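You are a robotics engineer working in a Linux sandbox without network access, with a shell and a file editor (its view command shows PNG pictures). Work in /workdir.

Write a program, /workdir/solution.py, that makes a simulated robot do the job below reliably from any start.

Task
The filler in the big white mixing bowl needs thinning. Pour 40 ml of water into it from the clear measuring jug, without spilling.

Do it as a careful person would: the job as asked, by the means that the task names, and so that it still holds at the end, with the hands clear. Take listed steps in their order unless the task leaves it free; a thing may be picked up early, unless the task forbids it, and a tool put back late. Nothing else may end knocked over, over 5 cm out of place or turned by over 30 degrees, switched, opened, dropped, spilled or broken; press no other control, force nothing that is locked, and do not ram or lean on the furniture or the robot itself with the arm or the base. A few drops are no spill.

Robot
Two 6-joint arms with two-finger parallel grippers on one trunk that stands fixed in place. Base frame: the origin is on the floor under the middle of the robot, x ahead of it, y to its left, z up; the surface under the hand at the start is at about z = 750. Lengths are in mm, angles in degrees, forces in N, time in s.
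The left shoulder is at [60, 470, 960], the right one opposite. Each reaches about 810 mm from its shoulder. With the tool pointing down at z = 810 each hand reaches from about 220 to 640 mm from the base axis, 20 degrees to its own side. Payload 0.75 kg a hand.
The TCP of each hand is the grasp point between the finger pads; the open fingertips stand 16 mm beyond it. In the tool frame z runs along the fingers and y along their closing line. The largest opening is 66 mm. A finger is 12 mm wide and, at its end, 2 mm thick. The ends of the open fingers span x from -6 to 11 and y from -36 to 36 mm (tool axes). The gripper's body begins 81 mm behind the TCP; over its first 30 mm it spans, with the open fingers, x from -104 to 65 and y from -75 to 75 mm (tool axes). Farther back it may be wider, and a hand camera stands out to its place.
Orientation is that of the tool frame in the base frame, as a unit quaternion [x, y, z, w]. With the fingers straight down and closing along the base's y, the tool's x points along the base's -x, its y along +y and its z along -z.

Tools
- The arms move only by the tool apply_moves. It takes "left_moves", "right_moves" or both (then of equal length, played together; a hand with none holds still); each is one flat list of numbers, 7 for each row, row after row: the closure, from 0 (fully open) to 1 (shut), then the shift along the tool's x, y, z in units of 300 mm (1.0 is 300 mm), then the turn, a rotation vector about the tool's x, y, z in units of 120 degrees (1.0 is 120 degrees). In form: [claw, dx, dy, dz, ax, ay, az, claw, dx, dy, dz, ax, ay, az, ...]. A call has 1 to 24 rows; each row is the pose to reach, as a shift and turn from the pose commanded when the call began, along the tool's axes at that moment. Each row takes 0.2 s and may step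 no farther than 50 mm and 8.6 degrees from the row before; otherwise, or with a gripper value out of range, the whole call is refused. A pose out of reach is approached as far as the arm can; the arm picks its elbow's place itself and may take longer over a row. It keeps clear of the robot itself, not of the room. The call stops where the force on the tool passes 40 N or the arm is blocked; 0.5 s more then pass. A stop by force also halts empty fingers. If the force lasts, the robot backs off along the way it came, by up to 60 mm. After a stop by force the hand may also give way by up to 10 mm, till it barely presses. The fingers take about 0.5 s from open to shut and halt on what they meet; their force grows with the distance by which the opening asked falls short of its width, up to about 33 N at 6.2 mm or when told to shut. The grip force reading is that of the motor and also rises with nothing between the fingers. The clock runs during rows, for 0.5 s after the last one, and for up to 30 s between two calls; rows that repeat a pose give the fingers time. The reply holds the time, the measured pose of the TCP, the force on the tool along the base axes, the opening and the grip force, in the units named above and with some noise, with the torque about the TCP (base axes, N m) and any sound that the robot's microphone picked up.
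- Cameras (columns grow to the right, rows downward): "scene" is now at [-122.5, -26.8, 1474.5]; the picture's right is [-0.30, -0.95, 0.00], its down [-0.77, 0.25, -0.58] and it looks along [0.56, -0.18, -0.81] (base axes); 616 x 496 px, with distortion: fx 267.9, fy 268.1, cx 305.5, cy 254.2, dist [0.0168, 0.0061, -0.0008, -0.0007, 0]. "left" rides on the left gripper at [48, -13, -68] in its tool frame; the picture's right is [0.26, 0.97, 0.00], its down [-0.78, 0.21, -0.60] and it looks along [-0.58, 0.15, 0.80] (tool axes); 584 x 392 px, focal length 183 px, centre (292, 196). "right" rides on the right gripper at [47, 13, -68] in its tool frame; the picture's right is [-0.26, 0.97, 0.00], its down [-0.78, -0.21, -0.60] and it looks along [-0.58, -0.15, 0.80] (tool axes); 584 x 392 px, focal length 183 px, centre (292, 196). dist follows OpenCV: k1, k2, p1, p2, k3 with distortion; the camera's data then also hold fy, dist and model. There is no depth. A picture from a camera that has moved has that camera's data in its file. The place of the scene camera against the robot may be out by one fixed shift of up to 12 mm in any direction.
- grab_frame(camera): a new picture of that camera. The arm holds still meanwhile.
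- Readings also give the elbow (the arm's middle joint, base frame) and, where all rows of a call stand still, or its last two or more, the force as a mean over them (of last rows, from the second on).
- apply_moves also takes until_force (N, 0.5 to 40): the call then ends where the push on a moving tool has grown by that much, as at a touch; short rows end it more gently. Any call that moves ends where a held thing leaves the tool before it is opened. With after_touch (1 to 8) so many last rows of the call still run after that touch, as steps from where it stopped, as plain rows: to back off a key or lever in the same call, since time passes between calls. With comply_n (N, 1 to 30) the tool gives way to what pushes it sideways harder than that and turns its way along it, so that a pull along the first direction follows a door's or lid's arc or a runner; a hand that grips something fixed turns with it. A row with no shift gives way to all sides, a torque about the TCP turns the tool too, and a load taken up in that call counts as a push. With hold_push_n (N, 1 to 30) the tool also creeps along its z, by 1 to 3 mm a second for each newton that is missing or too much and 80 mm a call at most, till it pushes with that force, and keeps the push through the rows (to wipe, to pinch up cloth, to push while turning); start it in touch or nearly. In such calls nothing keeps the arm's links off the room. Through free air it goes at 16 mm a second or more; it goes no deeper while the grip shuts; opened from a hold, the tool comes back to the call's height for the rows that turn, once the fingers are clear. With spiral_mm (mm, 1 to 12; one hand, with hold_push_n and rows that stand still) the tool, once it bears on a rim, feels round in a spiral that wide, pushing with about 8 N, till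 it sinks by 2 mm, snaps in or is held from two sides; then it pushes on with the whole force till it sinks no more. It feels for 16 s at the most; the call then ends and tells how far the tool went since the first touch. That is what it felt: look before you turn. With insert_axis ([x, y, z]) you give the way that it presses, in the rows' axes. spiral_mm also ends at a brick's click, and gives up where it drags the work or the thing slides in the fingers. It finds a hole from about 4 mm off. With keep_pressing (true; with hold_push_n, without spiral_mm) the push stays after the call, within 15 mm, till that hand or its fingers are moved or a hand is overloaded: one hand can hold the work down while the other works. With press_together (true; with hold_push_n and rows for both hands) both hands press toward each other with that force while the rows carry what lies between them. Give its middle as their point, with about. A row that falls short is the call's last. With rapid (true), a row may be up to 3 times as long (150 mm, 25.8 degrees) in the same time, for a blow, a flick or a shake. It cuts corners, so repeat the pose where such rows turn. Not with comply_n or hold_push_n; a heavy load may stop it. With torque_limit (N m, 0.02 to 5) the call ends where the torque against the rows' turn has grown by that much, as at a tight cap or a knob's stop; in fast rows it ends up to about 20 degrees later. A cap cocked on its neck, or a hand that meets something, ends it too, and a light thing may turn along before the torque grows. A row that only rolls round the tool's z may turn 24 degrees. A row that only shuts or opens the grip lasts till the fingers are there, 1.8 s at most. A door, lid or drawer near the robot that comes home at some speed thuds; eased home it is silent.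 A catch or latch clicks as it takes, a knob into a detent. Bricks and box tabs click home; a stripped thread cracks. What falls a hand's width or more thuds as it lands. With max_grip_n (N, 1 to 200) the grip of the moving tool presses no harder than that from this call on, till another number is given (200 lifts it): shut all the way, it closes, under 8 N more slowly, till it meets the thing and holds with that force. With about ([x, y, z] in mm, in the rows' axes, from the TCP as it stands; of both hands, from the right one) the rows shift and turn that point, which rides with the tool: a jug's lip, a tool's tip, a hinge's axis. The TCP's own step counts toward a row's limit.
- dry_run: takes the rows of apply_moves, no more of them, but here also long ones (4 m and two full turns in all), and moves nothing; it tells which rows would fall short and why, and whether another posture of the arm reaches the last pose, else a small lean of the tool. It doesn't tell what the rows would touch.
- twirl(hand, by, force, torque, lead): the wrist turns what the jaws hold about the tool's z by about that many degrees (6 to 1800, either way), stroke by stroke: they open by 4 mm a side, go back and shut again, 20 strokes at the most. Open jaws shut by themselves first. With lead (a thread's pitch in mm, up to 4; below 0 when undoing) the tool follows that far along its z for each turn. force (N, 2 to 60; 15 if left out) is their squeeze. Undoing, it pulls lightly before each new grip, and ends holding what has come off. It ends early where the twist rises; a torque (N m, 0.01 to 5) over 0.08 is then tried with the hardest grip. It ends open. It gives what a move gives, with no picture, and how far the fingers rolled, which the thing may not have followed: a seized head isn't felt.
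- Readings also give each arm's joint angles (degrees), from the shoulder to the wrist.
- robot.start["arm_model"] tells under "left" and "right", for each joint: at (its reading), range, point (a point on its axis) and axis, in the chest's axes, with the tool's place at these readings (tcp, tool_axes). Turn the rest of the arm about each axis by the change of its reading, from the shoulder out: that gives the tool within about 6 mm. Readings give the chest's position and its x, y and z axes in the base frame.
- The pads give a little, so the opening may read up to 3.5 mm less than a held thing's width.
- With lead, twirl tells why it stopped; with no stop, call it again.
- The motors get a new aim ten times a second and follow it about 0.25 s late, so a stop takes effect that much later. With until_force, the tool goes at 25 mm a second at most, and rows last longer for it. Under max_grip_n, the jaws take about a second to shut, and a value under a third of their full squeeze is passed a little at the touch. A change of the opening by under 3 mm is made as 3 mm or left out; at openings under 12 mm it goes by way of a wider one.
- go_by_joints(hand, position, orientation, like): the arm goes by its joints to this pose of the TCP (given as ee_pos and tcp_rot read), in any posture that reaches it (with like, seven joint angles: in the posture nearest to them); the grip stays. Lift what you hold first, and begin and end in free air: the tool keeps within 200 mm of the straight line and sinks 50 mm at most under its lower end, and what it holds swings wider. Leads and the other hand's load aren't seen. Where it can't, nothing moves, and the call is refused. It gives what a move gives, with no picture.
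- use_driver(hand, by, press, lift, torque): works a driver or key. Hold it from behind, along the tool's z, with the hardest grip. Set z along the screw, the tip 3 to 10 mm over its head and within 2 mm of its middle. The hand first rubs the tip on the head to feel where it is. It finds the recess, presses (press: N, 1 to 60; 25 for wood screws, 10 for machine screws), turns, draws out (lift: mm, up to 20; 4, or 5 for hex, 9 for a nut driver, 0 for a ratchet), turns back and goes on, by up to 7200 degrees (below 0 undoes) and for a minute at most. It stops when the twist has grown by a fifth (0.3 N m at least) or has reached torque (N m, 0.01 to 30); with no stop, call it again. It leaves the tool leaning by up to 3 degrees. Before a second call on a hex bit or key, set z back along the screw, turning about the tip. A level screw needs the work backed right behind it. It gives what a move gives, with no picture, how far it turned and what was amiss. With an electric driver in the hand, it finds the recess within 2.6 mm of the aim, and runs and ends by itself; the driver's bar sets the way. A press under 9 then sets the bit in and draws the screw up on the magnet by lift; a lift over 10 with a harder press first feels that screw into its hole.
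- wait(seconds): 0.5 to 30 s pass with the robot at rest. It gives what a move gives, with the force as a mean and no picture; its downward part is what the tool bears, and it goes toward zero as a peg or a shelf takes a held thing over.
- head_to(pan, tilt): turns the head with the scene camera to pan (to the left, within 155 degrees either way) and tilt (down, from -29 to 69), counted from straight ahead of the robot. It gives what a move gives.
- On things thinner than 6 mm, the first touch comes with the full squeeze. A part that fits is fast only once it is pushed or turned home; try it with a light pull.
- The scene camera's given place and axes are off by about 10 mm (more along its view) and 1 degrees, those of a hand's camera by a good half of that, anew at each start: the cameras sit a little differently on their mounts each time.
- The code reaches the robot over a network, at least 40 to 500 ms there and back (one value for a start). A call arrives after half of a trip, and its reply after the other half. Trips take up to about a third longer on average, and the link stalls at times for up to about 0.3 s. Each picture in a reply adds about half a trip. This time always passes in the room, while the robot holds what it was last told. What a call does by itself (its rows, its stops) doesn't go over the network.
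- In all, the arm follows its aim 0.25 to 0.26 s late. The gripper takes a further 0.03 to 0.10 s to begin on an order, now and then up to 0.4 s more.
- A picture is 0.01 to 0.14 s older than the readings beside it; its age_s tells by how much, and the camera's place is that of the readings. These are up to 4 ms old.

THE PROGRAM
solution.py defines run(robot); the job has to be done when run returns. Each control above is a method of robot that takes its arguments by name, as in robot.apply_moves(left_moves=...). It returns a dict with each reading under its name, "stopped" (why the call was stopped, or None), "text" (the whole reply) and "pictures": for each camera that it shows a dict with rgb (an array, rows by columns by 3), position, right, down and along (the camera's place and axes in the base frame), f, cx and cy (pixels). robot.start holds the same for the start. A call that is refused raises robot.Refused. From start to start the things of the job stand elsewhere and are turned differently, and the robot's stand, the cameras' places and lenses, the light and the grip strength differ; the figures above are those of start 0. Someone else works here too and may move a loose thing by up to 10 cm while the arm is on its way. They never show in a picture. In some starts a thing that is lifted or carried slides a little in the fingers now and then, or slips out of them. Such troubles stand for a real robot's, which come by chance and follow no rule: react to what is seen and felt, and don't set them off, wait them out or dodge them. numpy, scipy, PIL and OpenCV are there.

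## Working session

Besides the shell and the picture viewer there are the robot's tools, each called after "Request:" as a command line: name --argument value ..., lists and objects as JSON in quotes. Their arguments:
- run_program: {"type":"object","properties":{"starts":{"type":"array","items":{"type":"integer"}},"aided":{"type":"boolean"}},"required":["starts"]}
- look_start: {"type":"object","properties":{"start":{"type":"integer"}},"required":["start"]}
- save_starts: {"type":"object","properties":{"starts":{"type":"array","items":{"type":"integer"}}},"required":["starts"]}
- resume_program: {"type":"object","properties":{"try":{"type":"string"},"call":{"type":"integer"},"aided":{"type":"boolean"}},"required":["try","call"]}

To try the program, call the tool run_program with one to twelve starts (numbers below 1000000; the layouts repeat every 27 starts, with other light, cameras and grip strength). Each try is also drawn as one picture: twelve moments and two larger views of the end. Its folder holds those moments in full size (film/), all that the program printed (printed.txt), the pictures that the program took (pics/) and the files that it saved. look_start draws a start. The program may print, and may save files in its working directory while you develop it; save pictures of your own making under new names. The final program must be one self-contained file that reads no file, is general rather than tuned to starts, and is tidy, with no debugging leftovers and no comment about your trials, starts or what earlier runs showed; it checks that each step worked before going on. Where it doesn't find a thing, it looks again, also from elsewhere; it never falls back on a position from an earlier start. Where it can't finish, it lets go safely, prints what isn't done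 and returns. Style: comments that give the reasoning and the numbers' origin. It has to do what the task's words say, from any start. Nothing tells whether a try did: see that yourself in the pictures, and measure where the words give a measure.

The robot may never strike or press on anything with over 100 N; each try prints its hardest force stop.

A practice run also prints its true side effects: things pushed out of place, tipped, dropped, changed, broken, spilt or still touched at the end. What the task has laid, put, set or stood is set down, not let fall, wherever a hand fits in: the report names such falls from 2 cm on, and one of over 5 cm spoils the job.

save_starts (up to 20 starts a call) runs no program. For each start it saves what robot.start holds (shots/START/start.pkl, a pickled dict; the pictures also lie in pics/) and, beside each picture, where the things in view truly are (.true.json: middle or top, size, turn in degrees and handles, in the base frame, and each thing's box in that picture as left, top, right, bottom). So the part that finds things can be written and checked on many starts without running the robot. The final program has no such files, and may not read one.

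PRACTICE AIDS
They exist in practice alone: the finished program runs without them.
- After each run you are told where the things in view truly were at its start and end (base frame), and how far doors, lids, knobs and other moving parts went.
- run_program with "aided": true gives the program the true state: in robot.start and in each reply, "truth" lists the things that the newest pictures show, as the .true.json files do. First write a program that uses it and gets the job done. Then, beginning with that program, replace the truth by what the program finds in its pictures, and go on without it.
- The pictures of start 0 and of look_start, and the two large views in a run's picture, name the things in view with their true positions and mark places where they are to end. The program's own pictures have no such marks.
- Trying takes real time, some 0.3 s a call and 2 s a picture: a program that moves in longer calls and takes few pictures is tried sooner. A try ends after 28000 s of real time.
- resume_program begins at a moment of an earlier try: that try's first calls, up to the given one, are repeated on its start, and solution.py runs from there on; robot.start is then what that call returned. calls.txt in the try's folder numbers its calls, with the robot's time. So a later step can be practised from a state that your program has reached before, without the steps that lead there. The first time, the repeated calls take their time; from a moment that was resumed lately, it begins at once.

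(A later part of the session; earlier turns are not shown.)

View /workdir/dev/grid0.png

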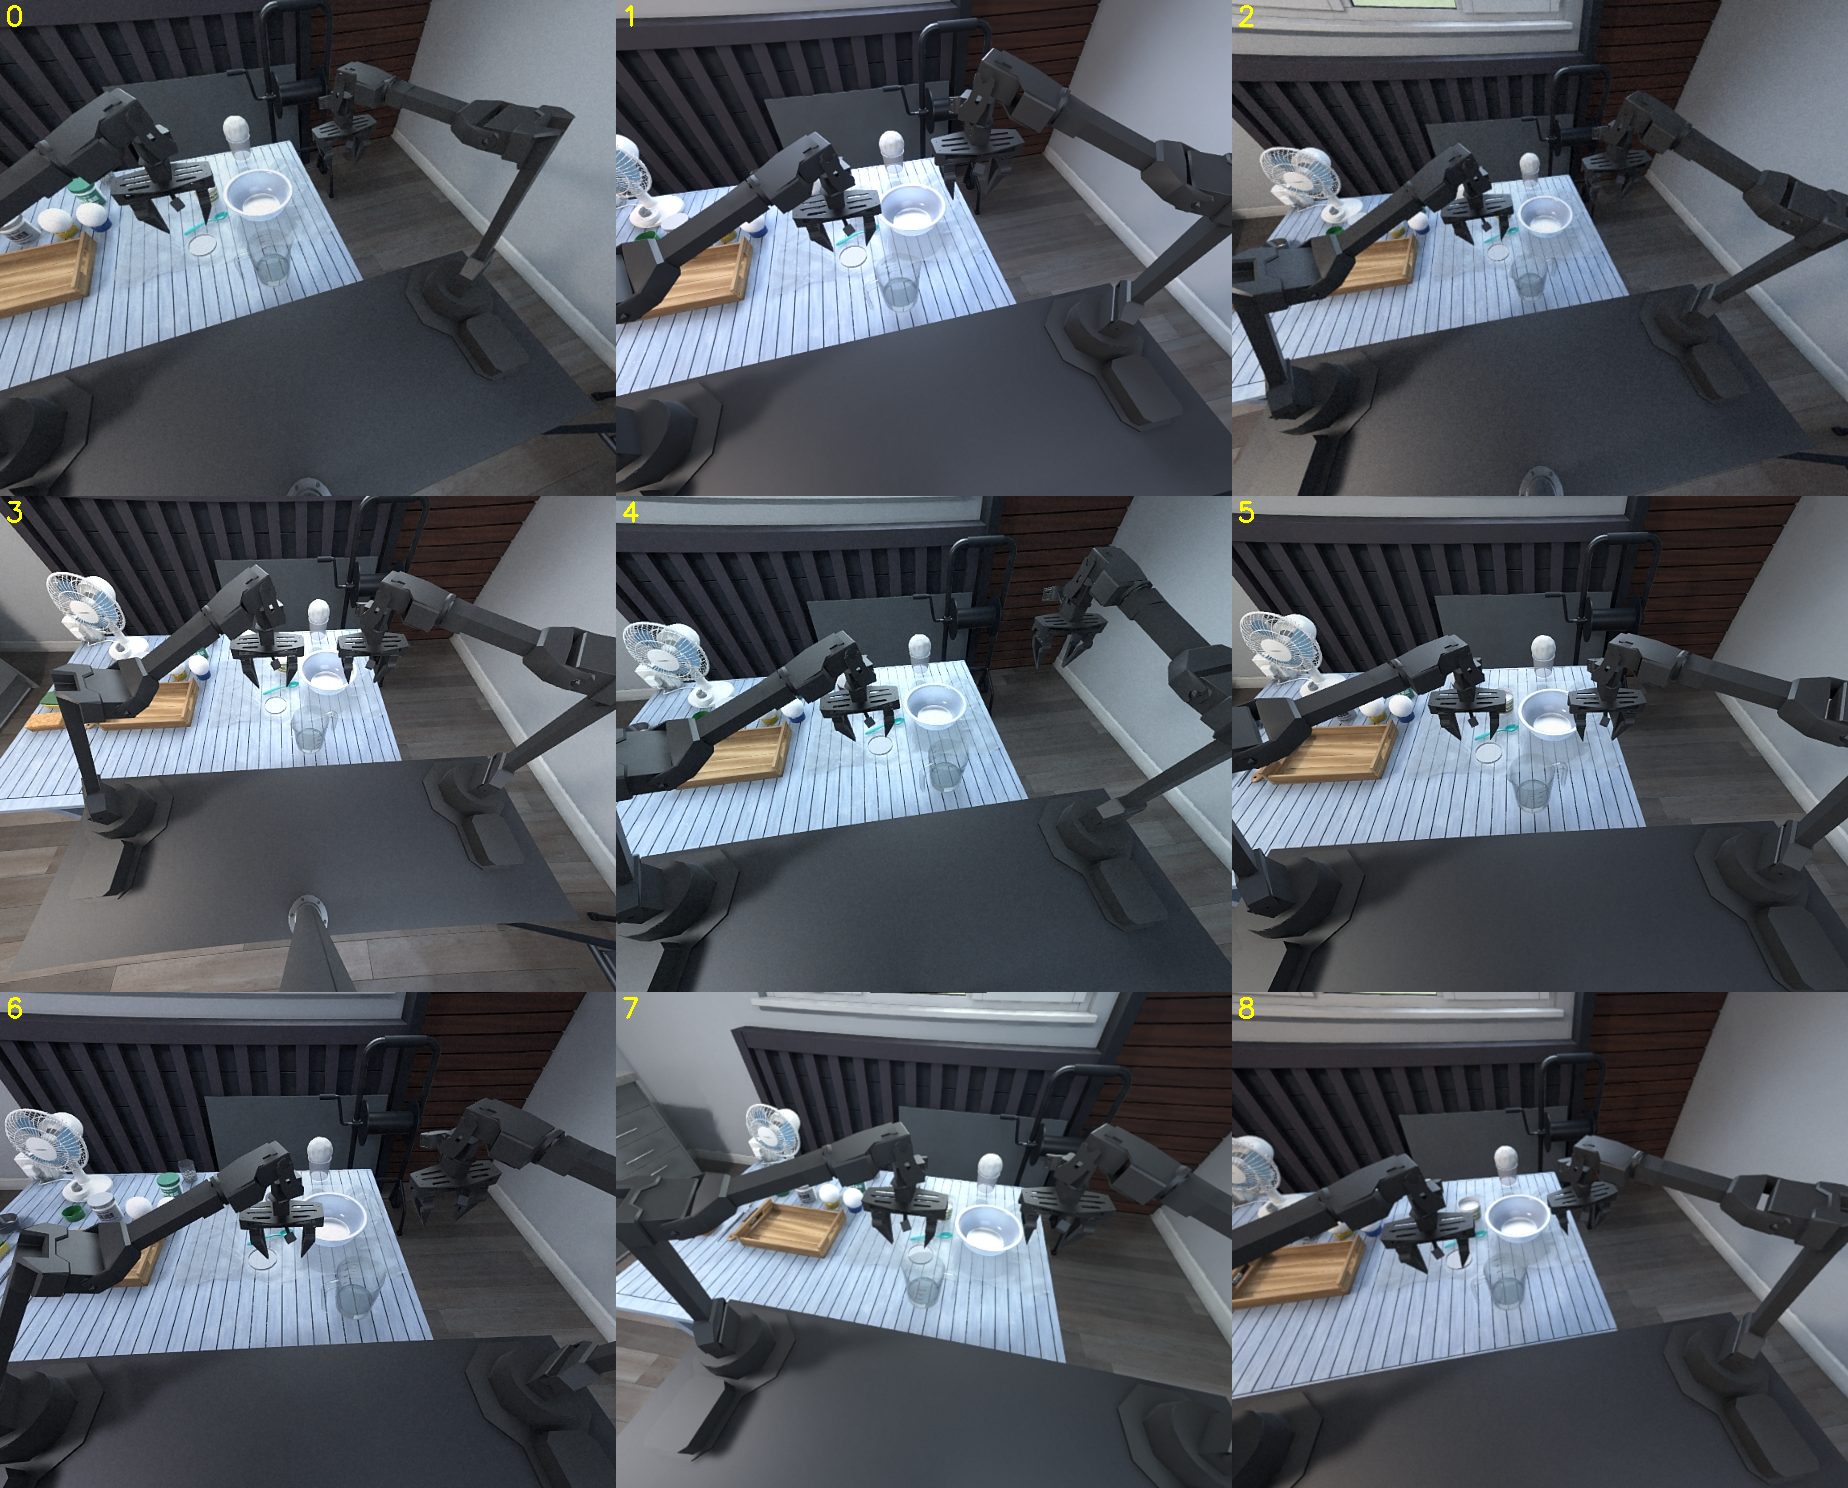

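View /workdir/dev/grid1.png

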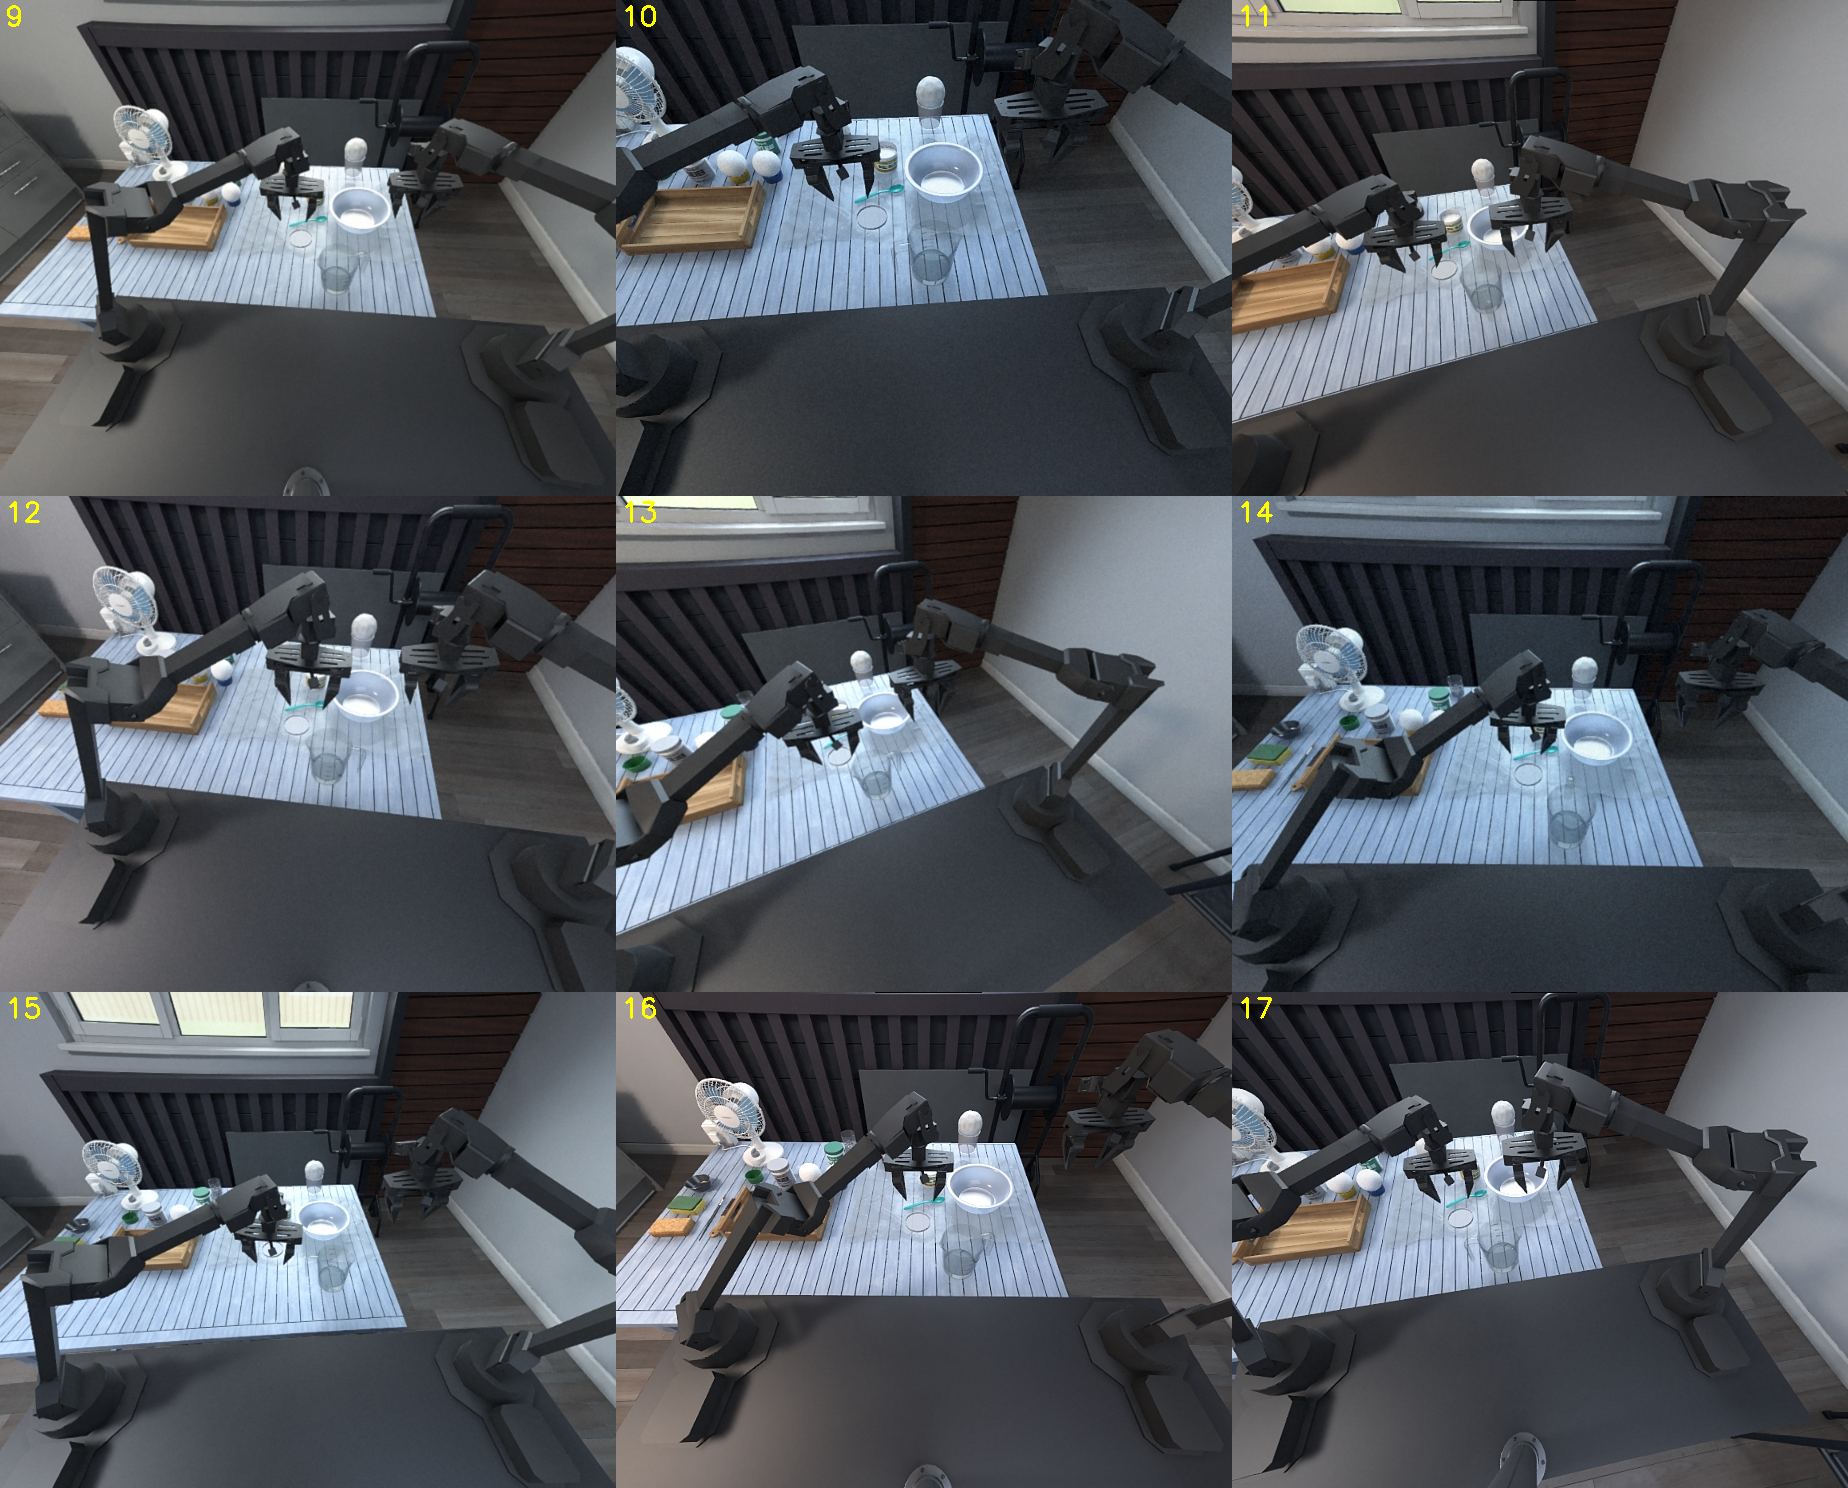

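View /workdir/dev/grid2.png

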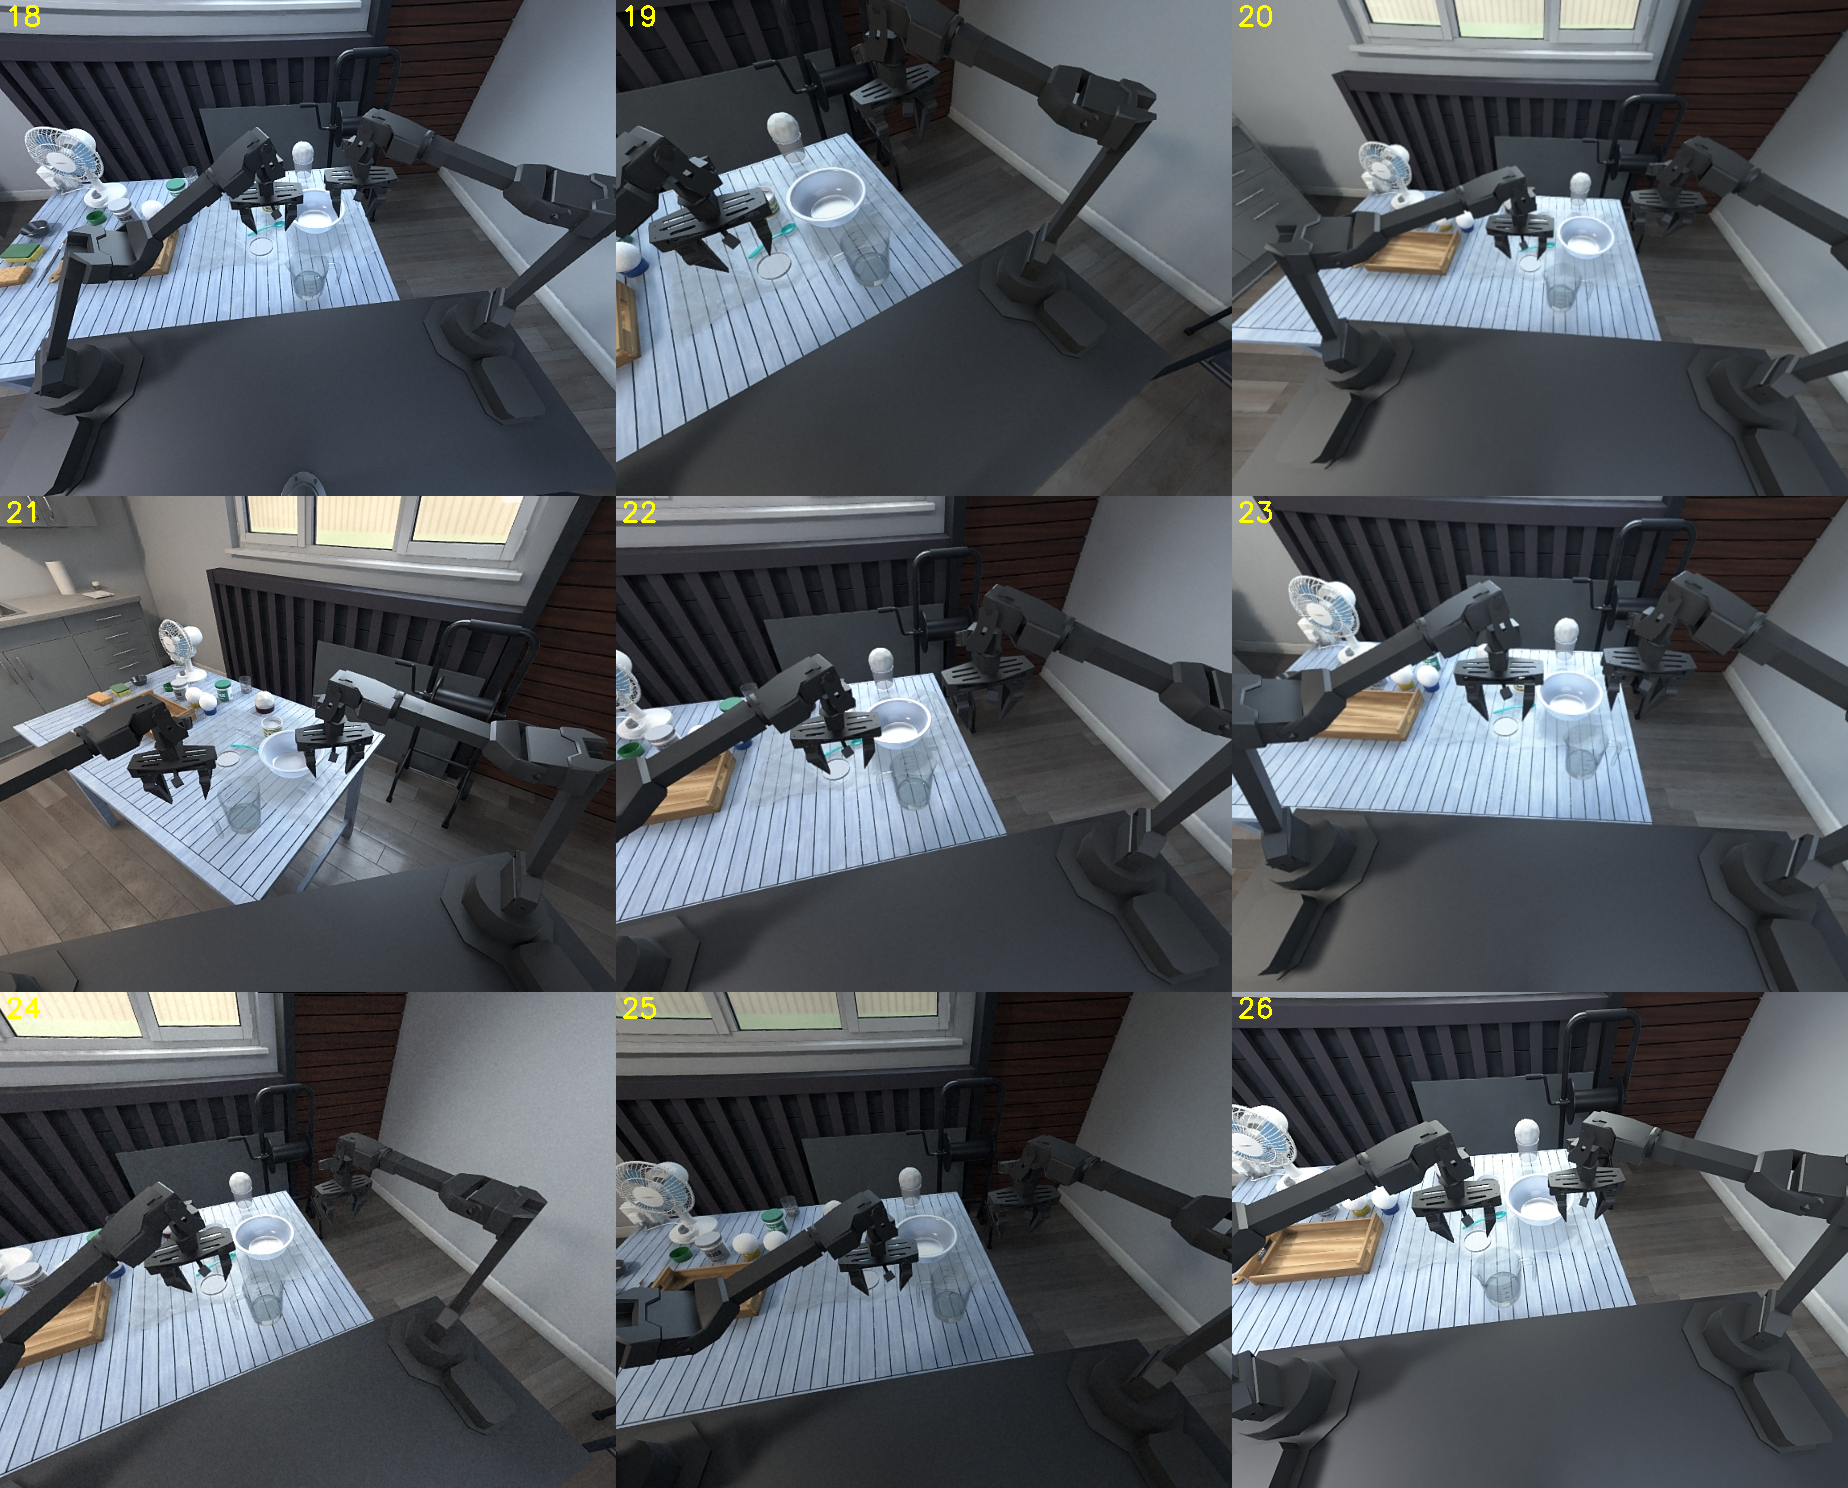

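```bash
cd /workdir; cat > dev/zoom.py <<'E'
import pickle, json, numpy as np, cv2, sys
cam=sys.argv[1]; ss=list(map(int,sys.argv[2:]))
ims=[]
for s in ss:
    d=pickle.load(open(f'shots/{s}/start.pkl','rb'))
    im=cv2.cvtColor(d['pictures'][cam]['rgb'],cv2.COLOR_RGB2BGR)
    t=[t for t in json.load(open(f'shots/{s}/pics/000_{cam}.true.json'))['things'] if 'jug' in t['name']]
    if not t: continue
    l,tp,r,b=t[0]['box']; cx,cy=(l+r)//2,(tp+b)//2; h=max(r-l,b-tp)//2+12
    c=cv2.getRectSubPix(im,(2*h,2*h),(cx,cy))
    c=cv2.resize(c,(500,500),interpolation=cv2.INTER_CUBIC)
    cv2.putText(c,str(s),(5,25),0,0.9,(0,255,255),2)
    ims.append(c)
while len(ims)%3: ims.append(np.zeros_like(ims[0]))
cv2.imwrite('dev/z.png',np.vstack([np.hstack(ims[i:i+3]) for i in range(0,len(ims),3)]))
E
python3 dev/zoom.py left 0 1 3 5 7 11; cp dev/z.png dev/z1.png;  python3 dev/zoom.py scene 0 1 3 5 7 11
```

```text
(no output)
```

View /workdir/dev/z1.png

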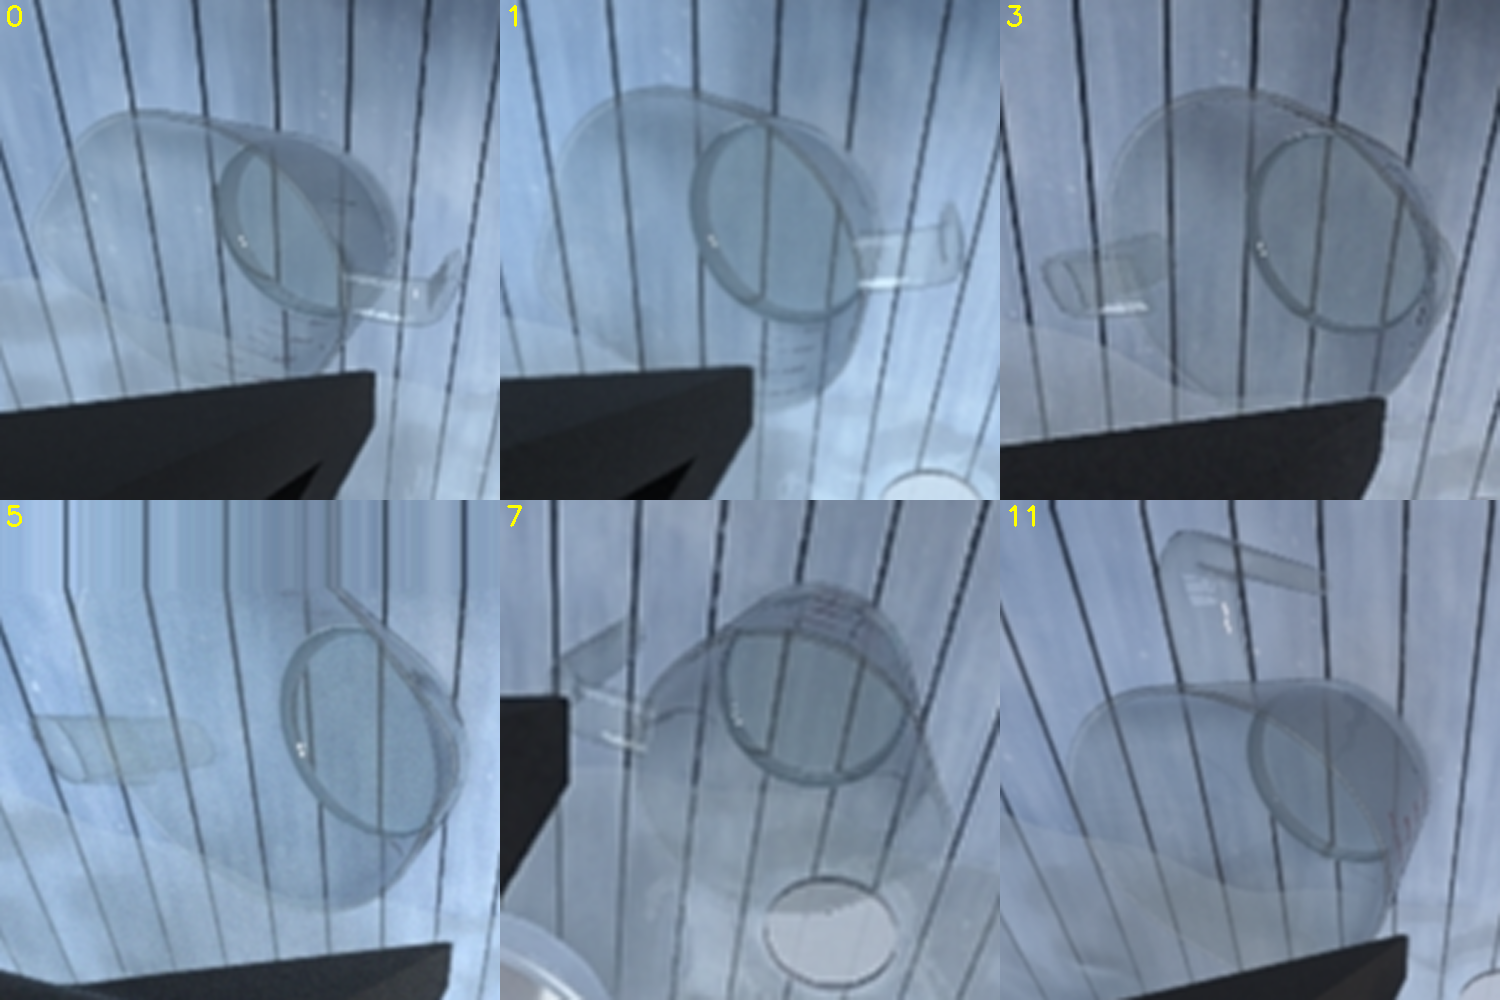

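View /workdir/dev/z.png

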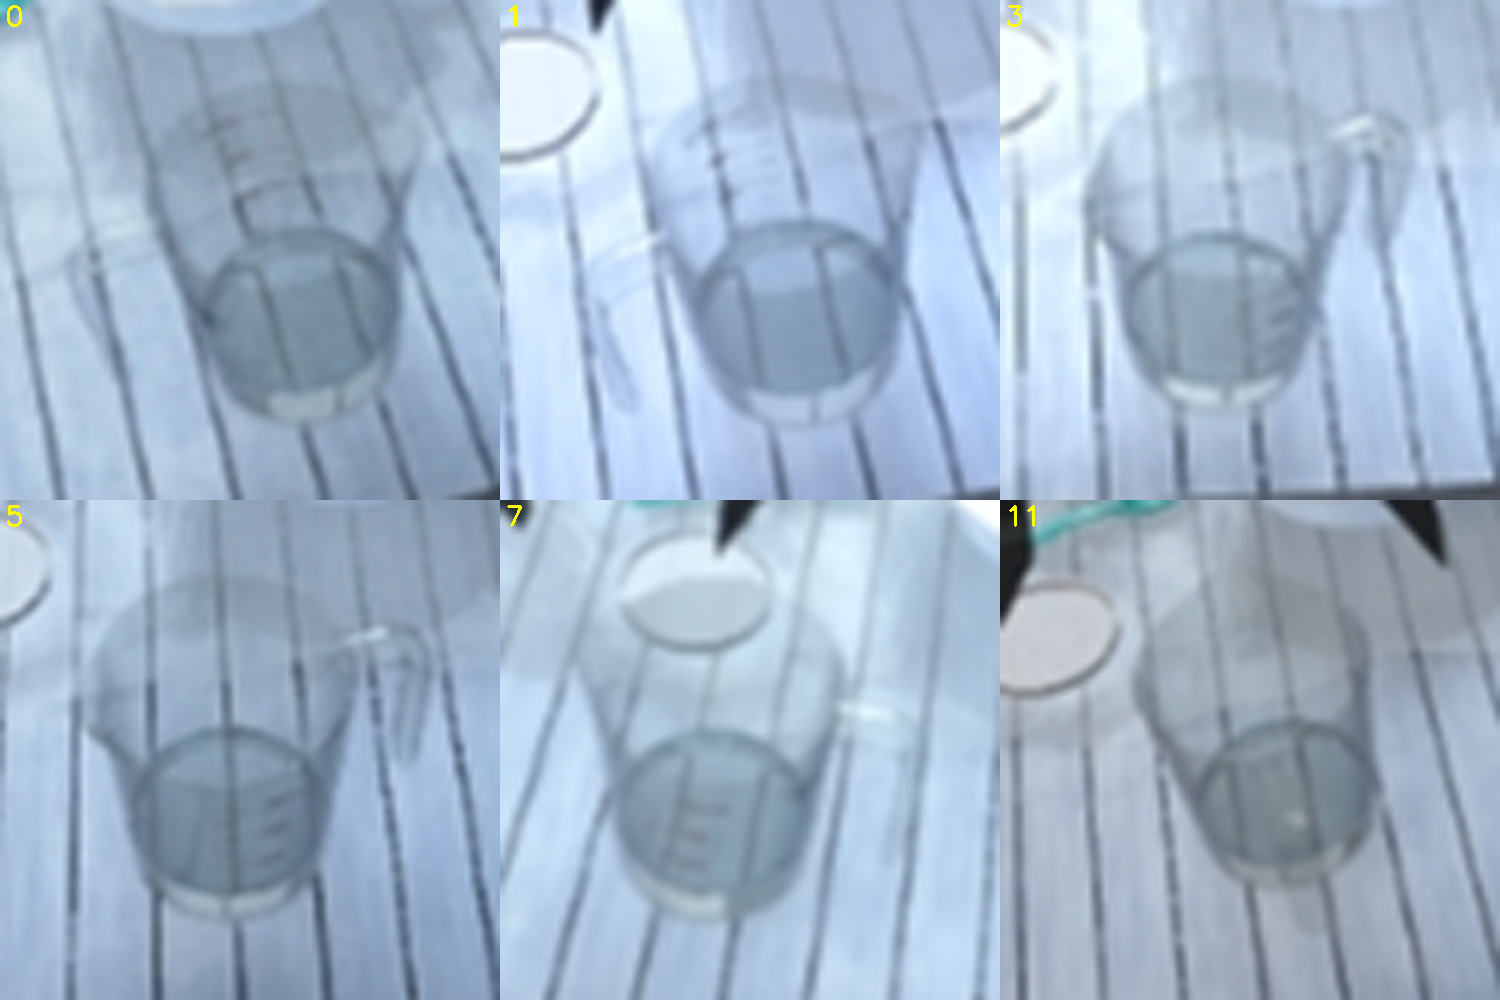

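```bash
cd /workdir; cat > dev/base.py <<'E'
import numpy as np, cv2, pickle, time
from scipy.spatial.transform import Rotation as Rot
np.set_printoptions(precision=2, suppress=True, linewidth=160)
def unit(v):
    v=np.asarray(v,float); return v/np.linalg.norm(v)
def rot(axis,deg): return Rot.from_rotvec(unit(axis)*np.radians(deg)).as_matrix()
UP=np.array([0,0,1.])
def hd(deg): return np.array([np.cos(np.radians(deg)),np.sin(np.radians(deg)),0.])
def frame(z,x):
    z=unit(z); x=unit(np.asarray(x,float)-z*np.dot(x,z)); return np.column_stack([x,np.cross(z,x),z])
class Arm:
    def __init__(s,robot,side):
        s.robot=robot; s.side=side; s.read(robot.start); s.p,s.R=s.mp.copy(),s.mR.copy(); s.claw=0.
    def read(s,r):
        s.r=r; s.mp=np.array(r[s.side+'_ee_pos'],float); s.mR=Rot.from_quat(r[s.side+'_tcp_rot']).as_matrix(); s.q=np.array(r[s.side+'_joint angles'])
    def rows(s,poses,**kw):
        out=[]
        for p,R,c in poses:
            out+= [c]+list(s.R.T@(p-s.p)/300)+list(np.degrees(Rot.from_matrix(s.R.T@R).as_rotvec())/120)
        r=s.robot.apply_moves(**{s.side+'_moves':[float(v) for v in out]},**kw)
        s.read(r); s.p,s.R,s.claw=poses[-1]
        if r['stopped']: print('STOP',r['stopped'])
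        return r
    def move(s,p=None,R=None,claw=None,step=30,turn=6,hold=0,**kw):
        p=s.p if p is None else np.array(p,float); R=s.R if R is None else R; claw=s.claw if claw is None else claw
        rv=Rot.from_matrix(s.R.T@R).as_rotvec()
        n=int(max(1,np.ceil(np.linalg.norm(p-s.p)/step),np.ceil(np.degrees(np.linalg.norm(rv))/turn)))
        poses=[(s.p+(p-s.p)*k/n,s.R@Rot.from_rotvec(rv*k/n).as_matrix(),claw) for k in range(1,n+1)]
        poses+=[poses[-1]]*hold
        for i in range(0,len(poses),24): r=s.rows(poses[i:i+24],**kw)
        return r
    def err(s):
        return s.mp-s.p, np.degrees(Rot.from_matrix(s.mR@s.R.T).as_rotvec())
E
cat > dev/e1.py <<'E'
def run(robot):
    print(robot.start['truth'])
    jug=[t for t in robot.start['truth'] if 'jug' in t['name']][0]
    H=np.array(jug['handles'][0]); d=hd(jug['yaw']); C=np.array(jug['centre'])-20*d
    L=Arm(robot,'left'); Rr=Arm(robot,'right')
    log=[]
    def snap(a,tag):
        t=time.time(); r=robot.grab_frame(camera=a.side); print(tag,'grab',time.time()-t, a.err(), a.q)
        log.append((tag,dict(r['pictures'][a.side]),{k:v for k,v in r.items() if k!='pictures'}))
    t=time.time(); r=L.move([330,250,1080]); print(time.time()-t, r['text'], list(r['pictures'].keys()))
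    a=Rr
    # from above
    a.move([C[0]+60,C[1]-100,1050],frame([0,0,-1],-hd(60)),hold=2); snap(a,'a')
    a.move([C[0]+20,C[1]-20,960],frame([0,0,-1],-hd(60)),hold=2); snap(a,'b')
    a.move([C[0]+0,C[1]+70,960],frame([0,0,-1],-hd(60)),hold=2); snap(a,'c')
    a.move([C[0]-30,C[1]-150,960],frame([0,0,-1],-hd(70)),hold=2); snap(a,'d')
    a.move([C[0]-30,C[1]-110,820],frame(-UP+0.2*hd(70),-hd(70)),hold=2); snap(a,'e')
    a.move([C[0]-30,C[1]-150,1000],frame([0,0,-1],-hd(70)),hold=2)
    a.move([C[0]+120,C[1]-150,1000],frame([0,0,-1],-hd(150)),hold=2)
    a.move([C[0]+110,C[1]+0,1000],frame([0,0,-1],-hd(180)),hold=2); snap(a,'f')
    a.move([C[0]+110,C[1]+10,850],frame([0,0,-1],-hd(180)),hold=2); snap(a,'g')
    a.move([C[0]+110,C[1]+10,800],frame([0,0,-1],-hd(180)),hold=2); snap(a,'h')
    print(a.r['text']); print(a.r['truth'])
    a.move([C[0]+110,C[1]+0,1000],frame([0,0,-1],-hd(180)),hold=2)
    pickle.dump(log,open('log.pkl','wb'))
E
cat dev/base.py dev/e1.py > solution.py
```

```text
(no output)
```

Request:
run_program --starts '[0]' --aided true

```text
start 0: the program ran to its end; ended at 35 s after 20 calls; force stops 0; side effects: none; picture: runs/003_start0/film.png
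truly, at the start (base frame, mm): measuring jug middle [326.0, -51.0, 822.0], turned 95.0 degrees; plastic mixing bowl middle [625.0, -94.0, 790.0], turned -90.0 degrees; tub lid middle [507.0, 133.0, 755.0], turned -90.0 degrees
truly, at the end (base frame, mm): measuring jug middle [326.0, -51.0, 822.0], turned 95.0 degrees; plastic mixing bowl middle [625.0, -94.0, 790.0], turned -90.0 degrees; tub lid middle [507.0, 133.0, 755.0], turned -90.0 degrees; plastic spoon middle [600.0, 109.0, 758.0], turned -72.0 degrees; plastic drop sheet middle [646.0, 38.0, 752.0], its own corners [[421.0, 388.0, 764.0], [432.0, -309.0, 756.0], [857.0, -302.0, 751.0], [809.0, 383.0, 757.0]], 100% lying open; filler tub middle [732.0, 87.0, 786.0], turned -76.0 degrees
.  108.7  -0.6  70.7 -23.2]
e grab 1.9150075912475586 (array([ 5.96, -0.08,  6.8 ]), array([ 0.13, -1.05, -0.32])) [ 48.   13.8   0.  121.9   6.3  33.1 -26.7]
f grab 1.748380422592163 (array([-0.34,  0.22,  2.4 ]), array([-0.11, -0.34, -0.23])) [  46.7   47.1    0.    27.1   -0.4  105.6 -133.2]
g grab 1.9330332279205322 (array([ 2.46, -0.98,  5.3 ]), array([-0.  , -0.46,  0.  ])) [  47.1   48.     0.    53.8   -0.4   77.8 -132.8]
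h grab 1.2734885215759277 (array([4.46, 1.12, 6.1 ]), array([ 0.11, -0.46,  0.  ])) [  47.2   52.1    0.    55.6   -0.4   71.9 -132.7]
time: 31.8
left_ee_pos: [330.0, 251.6, 1076.7]
left_tcp_rot: [0.0, 1.0, 0.003, -0.007]
left_wrist_force: [4.4, -3.7, -0.1]
left_mean force: [3.88, -3.43, 0.59]
left_torque: [0.07, 0.04, 0.03]
left_gripper_width: 66.0
left_grasp_force: 0.1
left_joint angles: [38.8, -1.6, 0.0, 88.8, 0.3, 93.8, 38.8]
left_elbow: [100.2, 438.2, 1262.0]
right_ee_pos: [442.2, -59.8, 806.1]
right_tcp_rot: [1.0, 0.0, 0.004, -0.001]
right_wrist_force: [2.7, 1.3, 5.5]
right_mean force: [3.24, 2.67, 4.98]
right_torque: [-0.21, 0.33, -0.02]
right_gripper_width: 66.0
right_grasp_force: 0.1
right_joint angles: [47.2, 52.1, 0.0, 55.6, -0.4, 71.9, -132.7]
right_elbow: [245.9, -269.8, 1096.9]
right joints allow a turn about the tool's z of: [300.0, -40.0]
chest position: [-0.0, 0.1, 960.1]
chest axes: [[1.0, 0.0, 0.0], [0.0, 1.0, 0.0], [0.0, 0.0, 1.0]]
head pan, tilt: [-17.6, 54.3]
[{'name': 'measuring jug', 'centre': [326.0, -51.0, 822.0], 'size': [173.0, 120.0, 145.0], 'yaw': 95.0, 'tilt': 0, 'foot_top_z': [750.0, 895.0], 'handles': [[319.0, 29.0, 830.0]]}, {'name': 'plastic mixing bowl', 'centre': [625.0, -94.0, 790.0], 'size': [247.0, 247.0, 81.0], 'yaw': -90.0, 'tilt': 0, 'foot_top_z': [750.0, 831.0]}, {'name': 'tub lid', 'centre': [507.0, 133.0, 755.0], 'size': [94.0, 94.0, 10.0], 'yaw': -90.0, 'tilt': 180, 'foot_top_z': [750.0, 760.0]}, {'name': 'plastic spoon', 'centre': [600.0, 109.0, 758.0], 'size': [166.0, 32.0, 17.0], 'yaw': -72.0, 'tilt': 2, 'foot_top_z': [749.0, 767.0]}, {'name': 'plastic drop sheet', 'centre': [646.0, 38.0, 752.0], 'corners': [[857.0, -302.0, 751.0], [809.0, 383.0, 757.0], [421.0, 388.0, 764.0], [432.0, -309.0, 756.0]], 'top_z': 769.0, 'own_corners':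 [[421.0, 388.0, 764.0], [432.0, -309.0, 756.0], [857.0, -302.0, 751.0], [809.0, 383.0, 757.0]], 'lies_open': 1.0}, {'name': 'filler tub', 'centre': [732.0, 87.0, 786.0], 'size': [86.0, 86.0, 72.0], 'yaw': -76.0, 'tilt': 0, 'foot_top_z': [750.0, 822.0]}]
```

```bash
cd /workdir; ls runs/003_start0 runs/003_start0/pics | head -60; head -c 2500 runs/003_start0/printed.txt; cat runs/003_start0/calls.txt | head -30 | cut -c1-200
cat > dev/mont.py <<'E'
import pickle,sys,cv2,numpy as np
log=pickle.load(open(sys.argv[1],'rb')); tags=sys.argv[3:] ; sc=float(sys.argv[2])
ims=[]
for tag,p,r in log:
    if tags and tag not in tags: continue
    im=cv2.cvtColor(p['rgb'],cv2.COLOR_RGB2BGR); im=cv2.resize(im,(int(584*sc),int(392*sc)),interpolation=cv2.INTER_CUBIC)
    cv2.putText(im,tag,(5,20),0,0.7,(0,255,255),2); ims.append(im)
n=2 if sc>1.1 else 3
while len(ims)%n: ims.append(np.zeros_like(ims[0]))
cv2.imwrite('dev/m.png',np.vstack([np.hstack(ims[i:i+n]) for i in range(0,len(ims),n)]))
E
python3 dev/mont.py runs/003_start0/log.pkl 1.5 b c d e g h
```

```text
runs/003_start0:
calls.txt
film
film.png
log.pkl
pics
printed.txt
solution.py

runs/003_start0/pics:
000_left.json
000_left.png
000_right.json
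000_right.png
000_scene.json
000_scene.png
004_right.json
004_right.png
006_right.json
006_right.png
009_right.json
009_right.png
011_right.json
011_right.png
014_right.json
014_right.png
019_right.json
019_right.png
022_right.json
022_right.png
024_right.json
024_right.png
[{'name': 'measuring jug', 'centre': [326.0, -51.0, 822.0], 'size': [173.0, 120.0, 145.0], 'yaw': 95.0, 'tilt': 0, 'foot_top_z': [750.0, 895.0], 'handles': [[319.0, 29.0, 830.0]]}, {'name': 'plastic mixing bowl', 'centre': [625.0, -94.0, 790.0], 'size': [247.0, 247.0, 81.0], 'yaw': -90.0, 'tilt': 0, 'foot_top_z': [750.0, 831.0]}, {'name': 'tub lid', 'centre': [507.0, 133.0, 755.0], 'size': [94.0, 94.0, 10.0], 'yaw': -90.0, 'tilt': 180, 'foot_top_z': [750.0, 760.0]}]
2.9464271068573 time: 1.9
left_ee_pos: [330.7, 249.1, 1075.2]
left_tcp_rot: [0.001, 1.0, 0.006, -0.009]
left_wrist_force: [11.1, -9.9, 7.4]
left_torque: [0.32, 0.24, 0.05]
left_gripper_width: 66.0
left_grasp_force: 0.0
left_joint angles: [39.1, -1.0, 0.0, 88.4, 0.2, 94.0, 39.0]
left_elbow: [102.1, 435.9, 1261.0]
right_ee_pos: [421.9, -301.8, 1034.0]
right_tcp_rot: [-0.001, 1.0, -0.002, -0.003]
right_wrist_force: [2.8, 1.1, 0.7]
right_torque: [-0.07, 0.04, -0.03]
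right_gripper_width: 66.0
right_grasp_force: 0.1
right_joint angles: [25.0, 8.0, 0.0, 84.9, -0.1, 87.5, 24.9]
right_elbow: [150.9, -427.0, 1249.1]
left joints allow a turn about the tool's z of: [210.0, -130.0]
chest position: [-0.0, 0.1, 960.1]
chest axes: [[1.0, 0.0, 0.0], [0.0, 1.0, 0.0], [0.0, 0.0, 1.0]]
head pan, tilt: [-17.6, 54.3] []
a grab 1.859790325164795 (array([-0.74, -2.28,  2.2 ]), array([-0.03, -0.41, -0.41])) [ 42.4  16.3   0.   69.8  -0.3  93.6 -17.3]
b grab 1.4086546897888184 (array([1.46, 0.02, 4.1 ]), array([ 0.34, -0.6 , -0.1 ])) [52.8 24.4  0.  74.2 -0.4 80.8 -7. ]
c grab 1.7714309692382812 (array([ 0.86, -0.68,  0.7 ]), array([-0.07, -0.57, -0.1 ])) [60.3 40.3  0.  47.8 -0.5 91.7  0.4]
d grab 1.3310277462005615 (array([ 0.16,  2.12, -5.8 ]), array([-1.02,  0.26,  0.21])) [ 46.9   1.7   0.  108.7  -0.6  70.7 -23.2]
e grab 1.9150075912475586 (array([ 5.96, -0.08,  6.8 ]), array([ 0.13, -1.05, -0.32])) [ 48.   13.8   0.  121.9   6.3  33.1 -26.7]
f grab 1.748380422592163 (array([-0.34,  0.22,  2.4 ]), array([-0.11, -0.34, -0.23])) [  46.7   47.1    0.    27.1   -0.4  105.6 -133.2]
g grab 1.9330332279205322 (array([ 2.46, -0.98,  5.3 ]), array([-0.  , -0.46,  0.  ])) [  47.1   48.     0.    53.8   -0.4   77.8 -132.8]
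h grab 1.2734885215759277 (array([4.46, 1.12, 6.1 ]), array([ 0.11, -0.46,  0.  ])) [  47.2   52.1    0.    55.6   -0.4   71.9 -132.7]
time: 31.8
left_ee_pos: [330.0, 251.6, 1076.7]
left_tcp_rot: [0.0, 1.0, 0.003, -0.007]
left_wrist_force: [4.4, -3.7, -0.1]
left_mean force: [3.88, -3.43, 0.59]
left_torque:1 1.9 s apply_moves
2 5.2 s apply_moves
3 5.5 s grab_frame
4 8.0 s apply_moves
5 8.3 s grab_frame
6 10.6 s apply_moves
7 11.0 s grab_frame
8 14.0 s apply_moves
9 14.4 s grab_frame
10 16.8 s apply_moves
11 17.2 s grab_frame
12 20.0 s apply_moves
13 24.1 s apply_moves
14 26.6 s apply_moves
15 26.9 s grab_frame
16 29.6 s apply_moves
17 29.9 s grab_frame
18 31.8 s apply_moves
19 32.1 s grab_frame
20 35.0 s apply_moves
```

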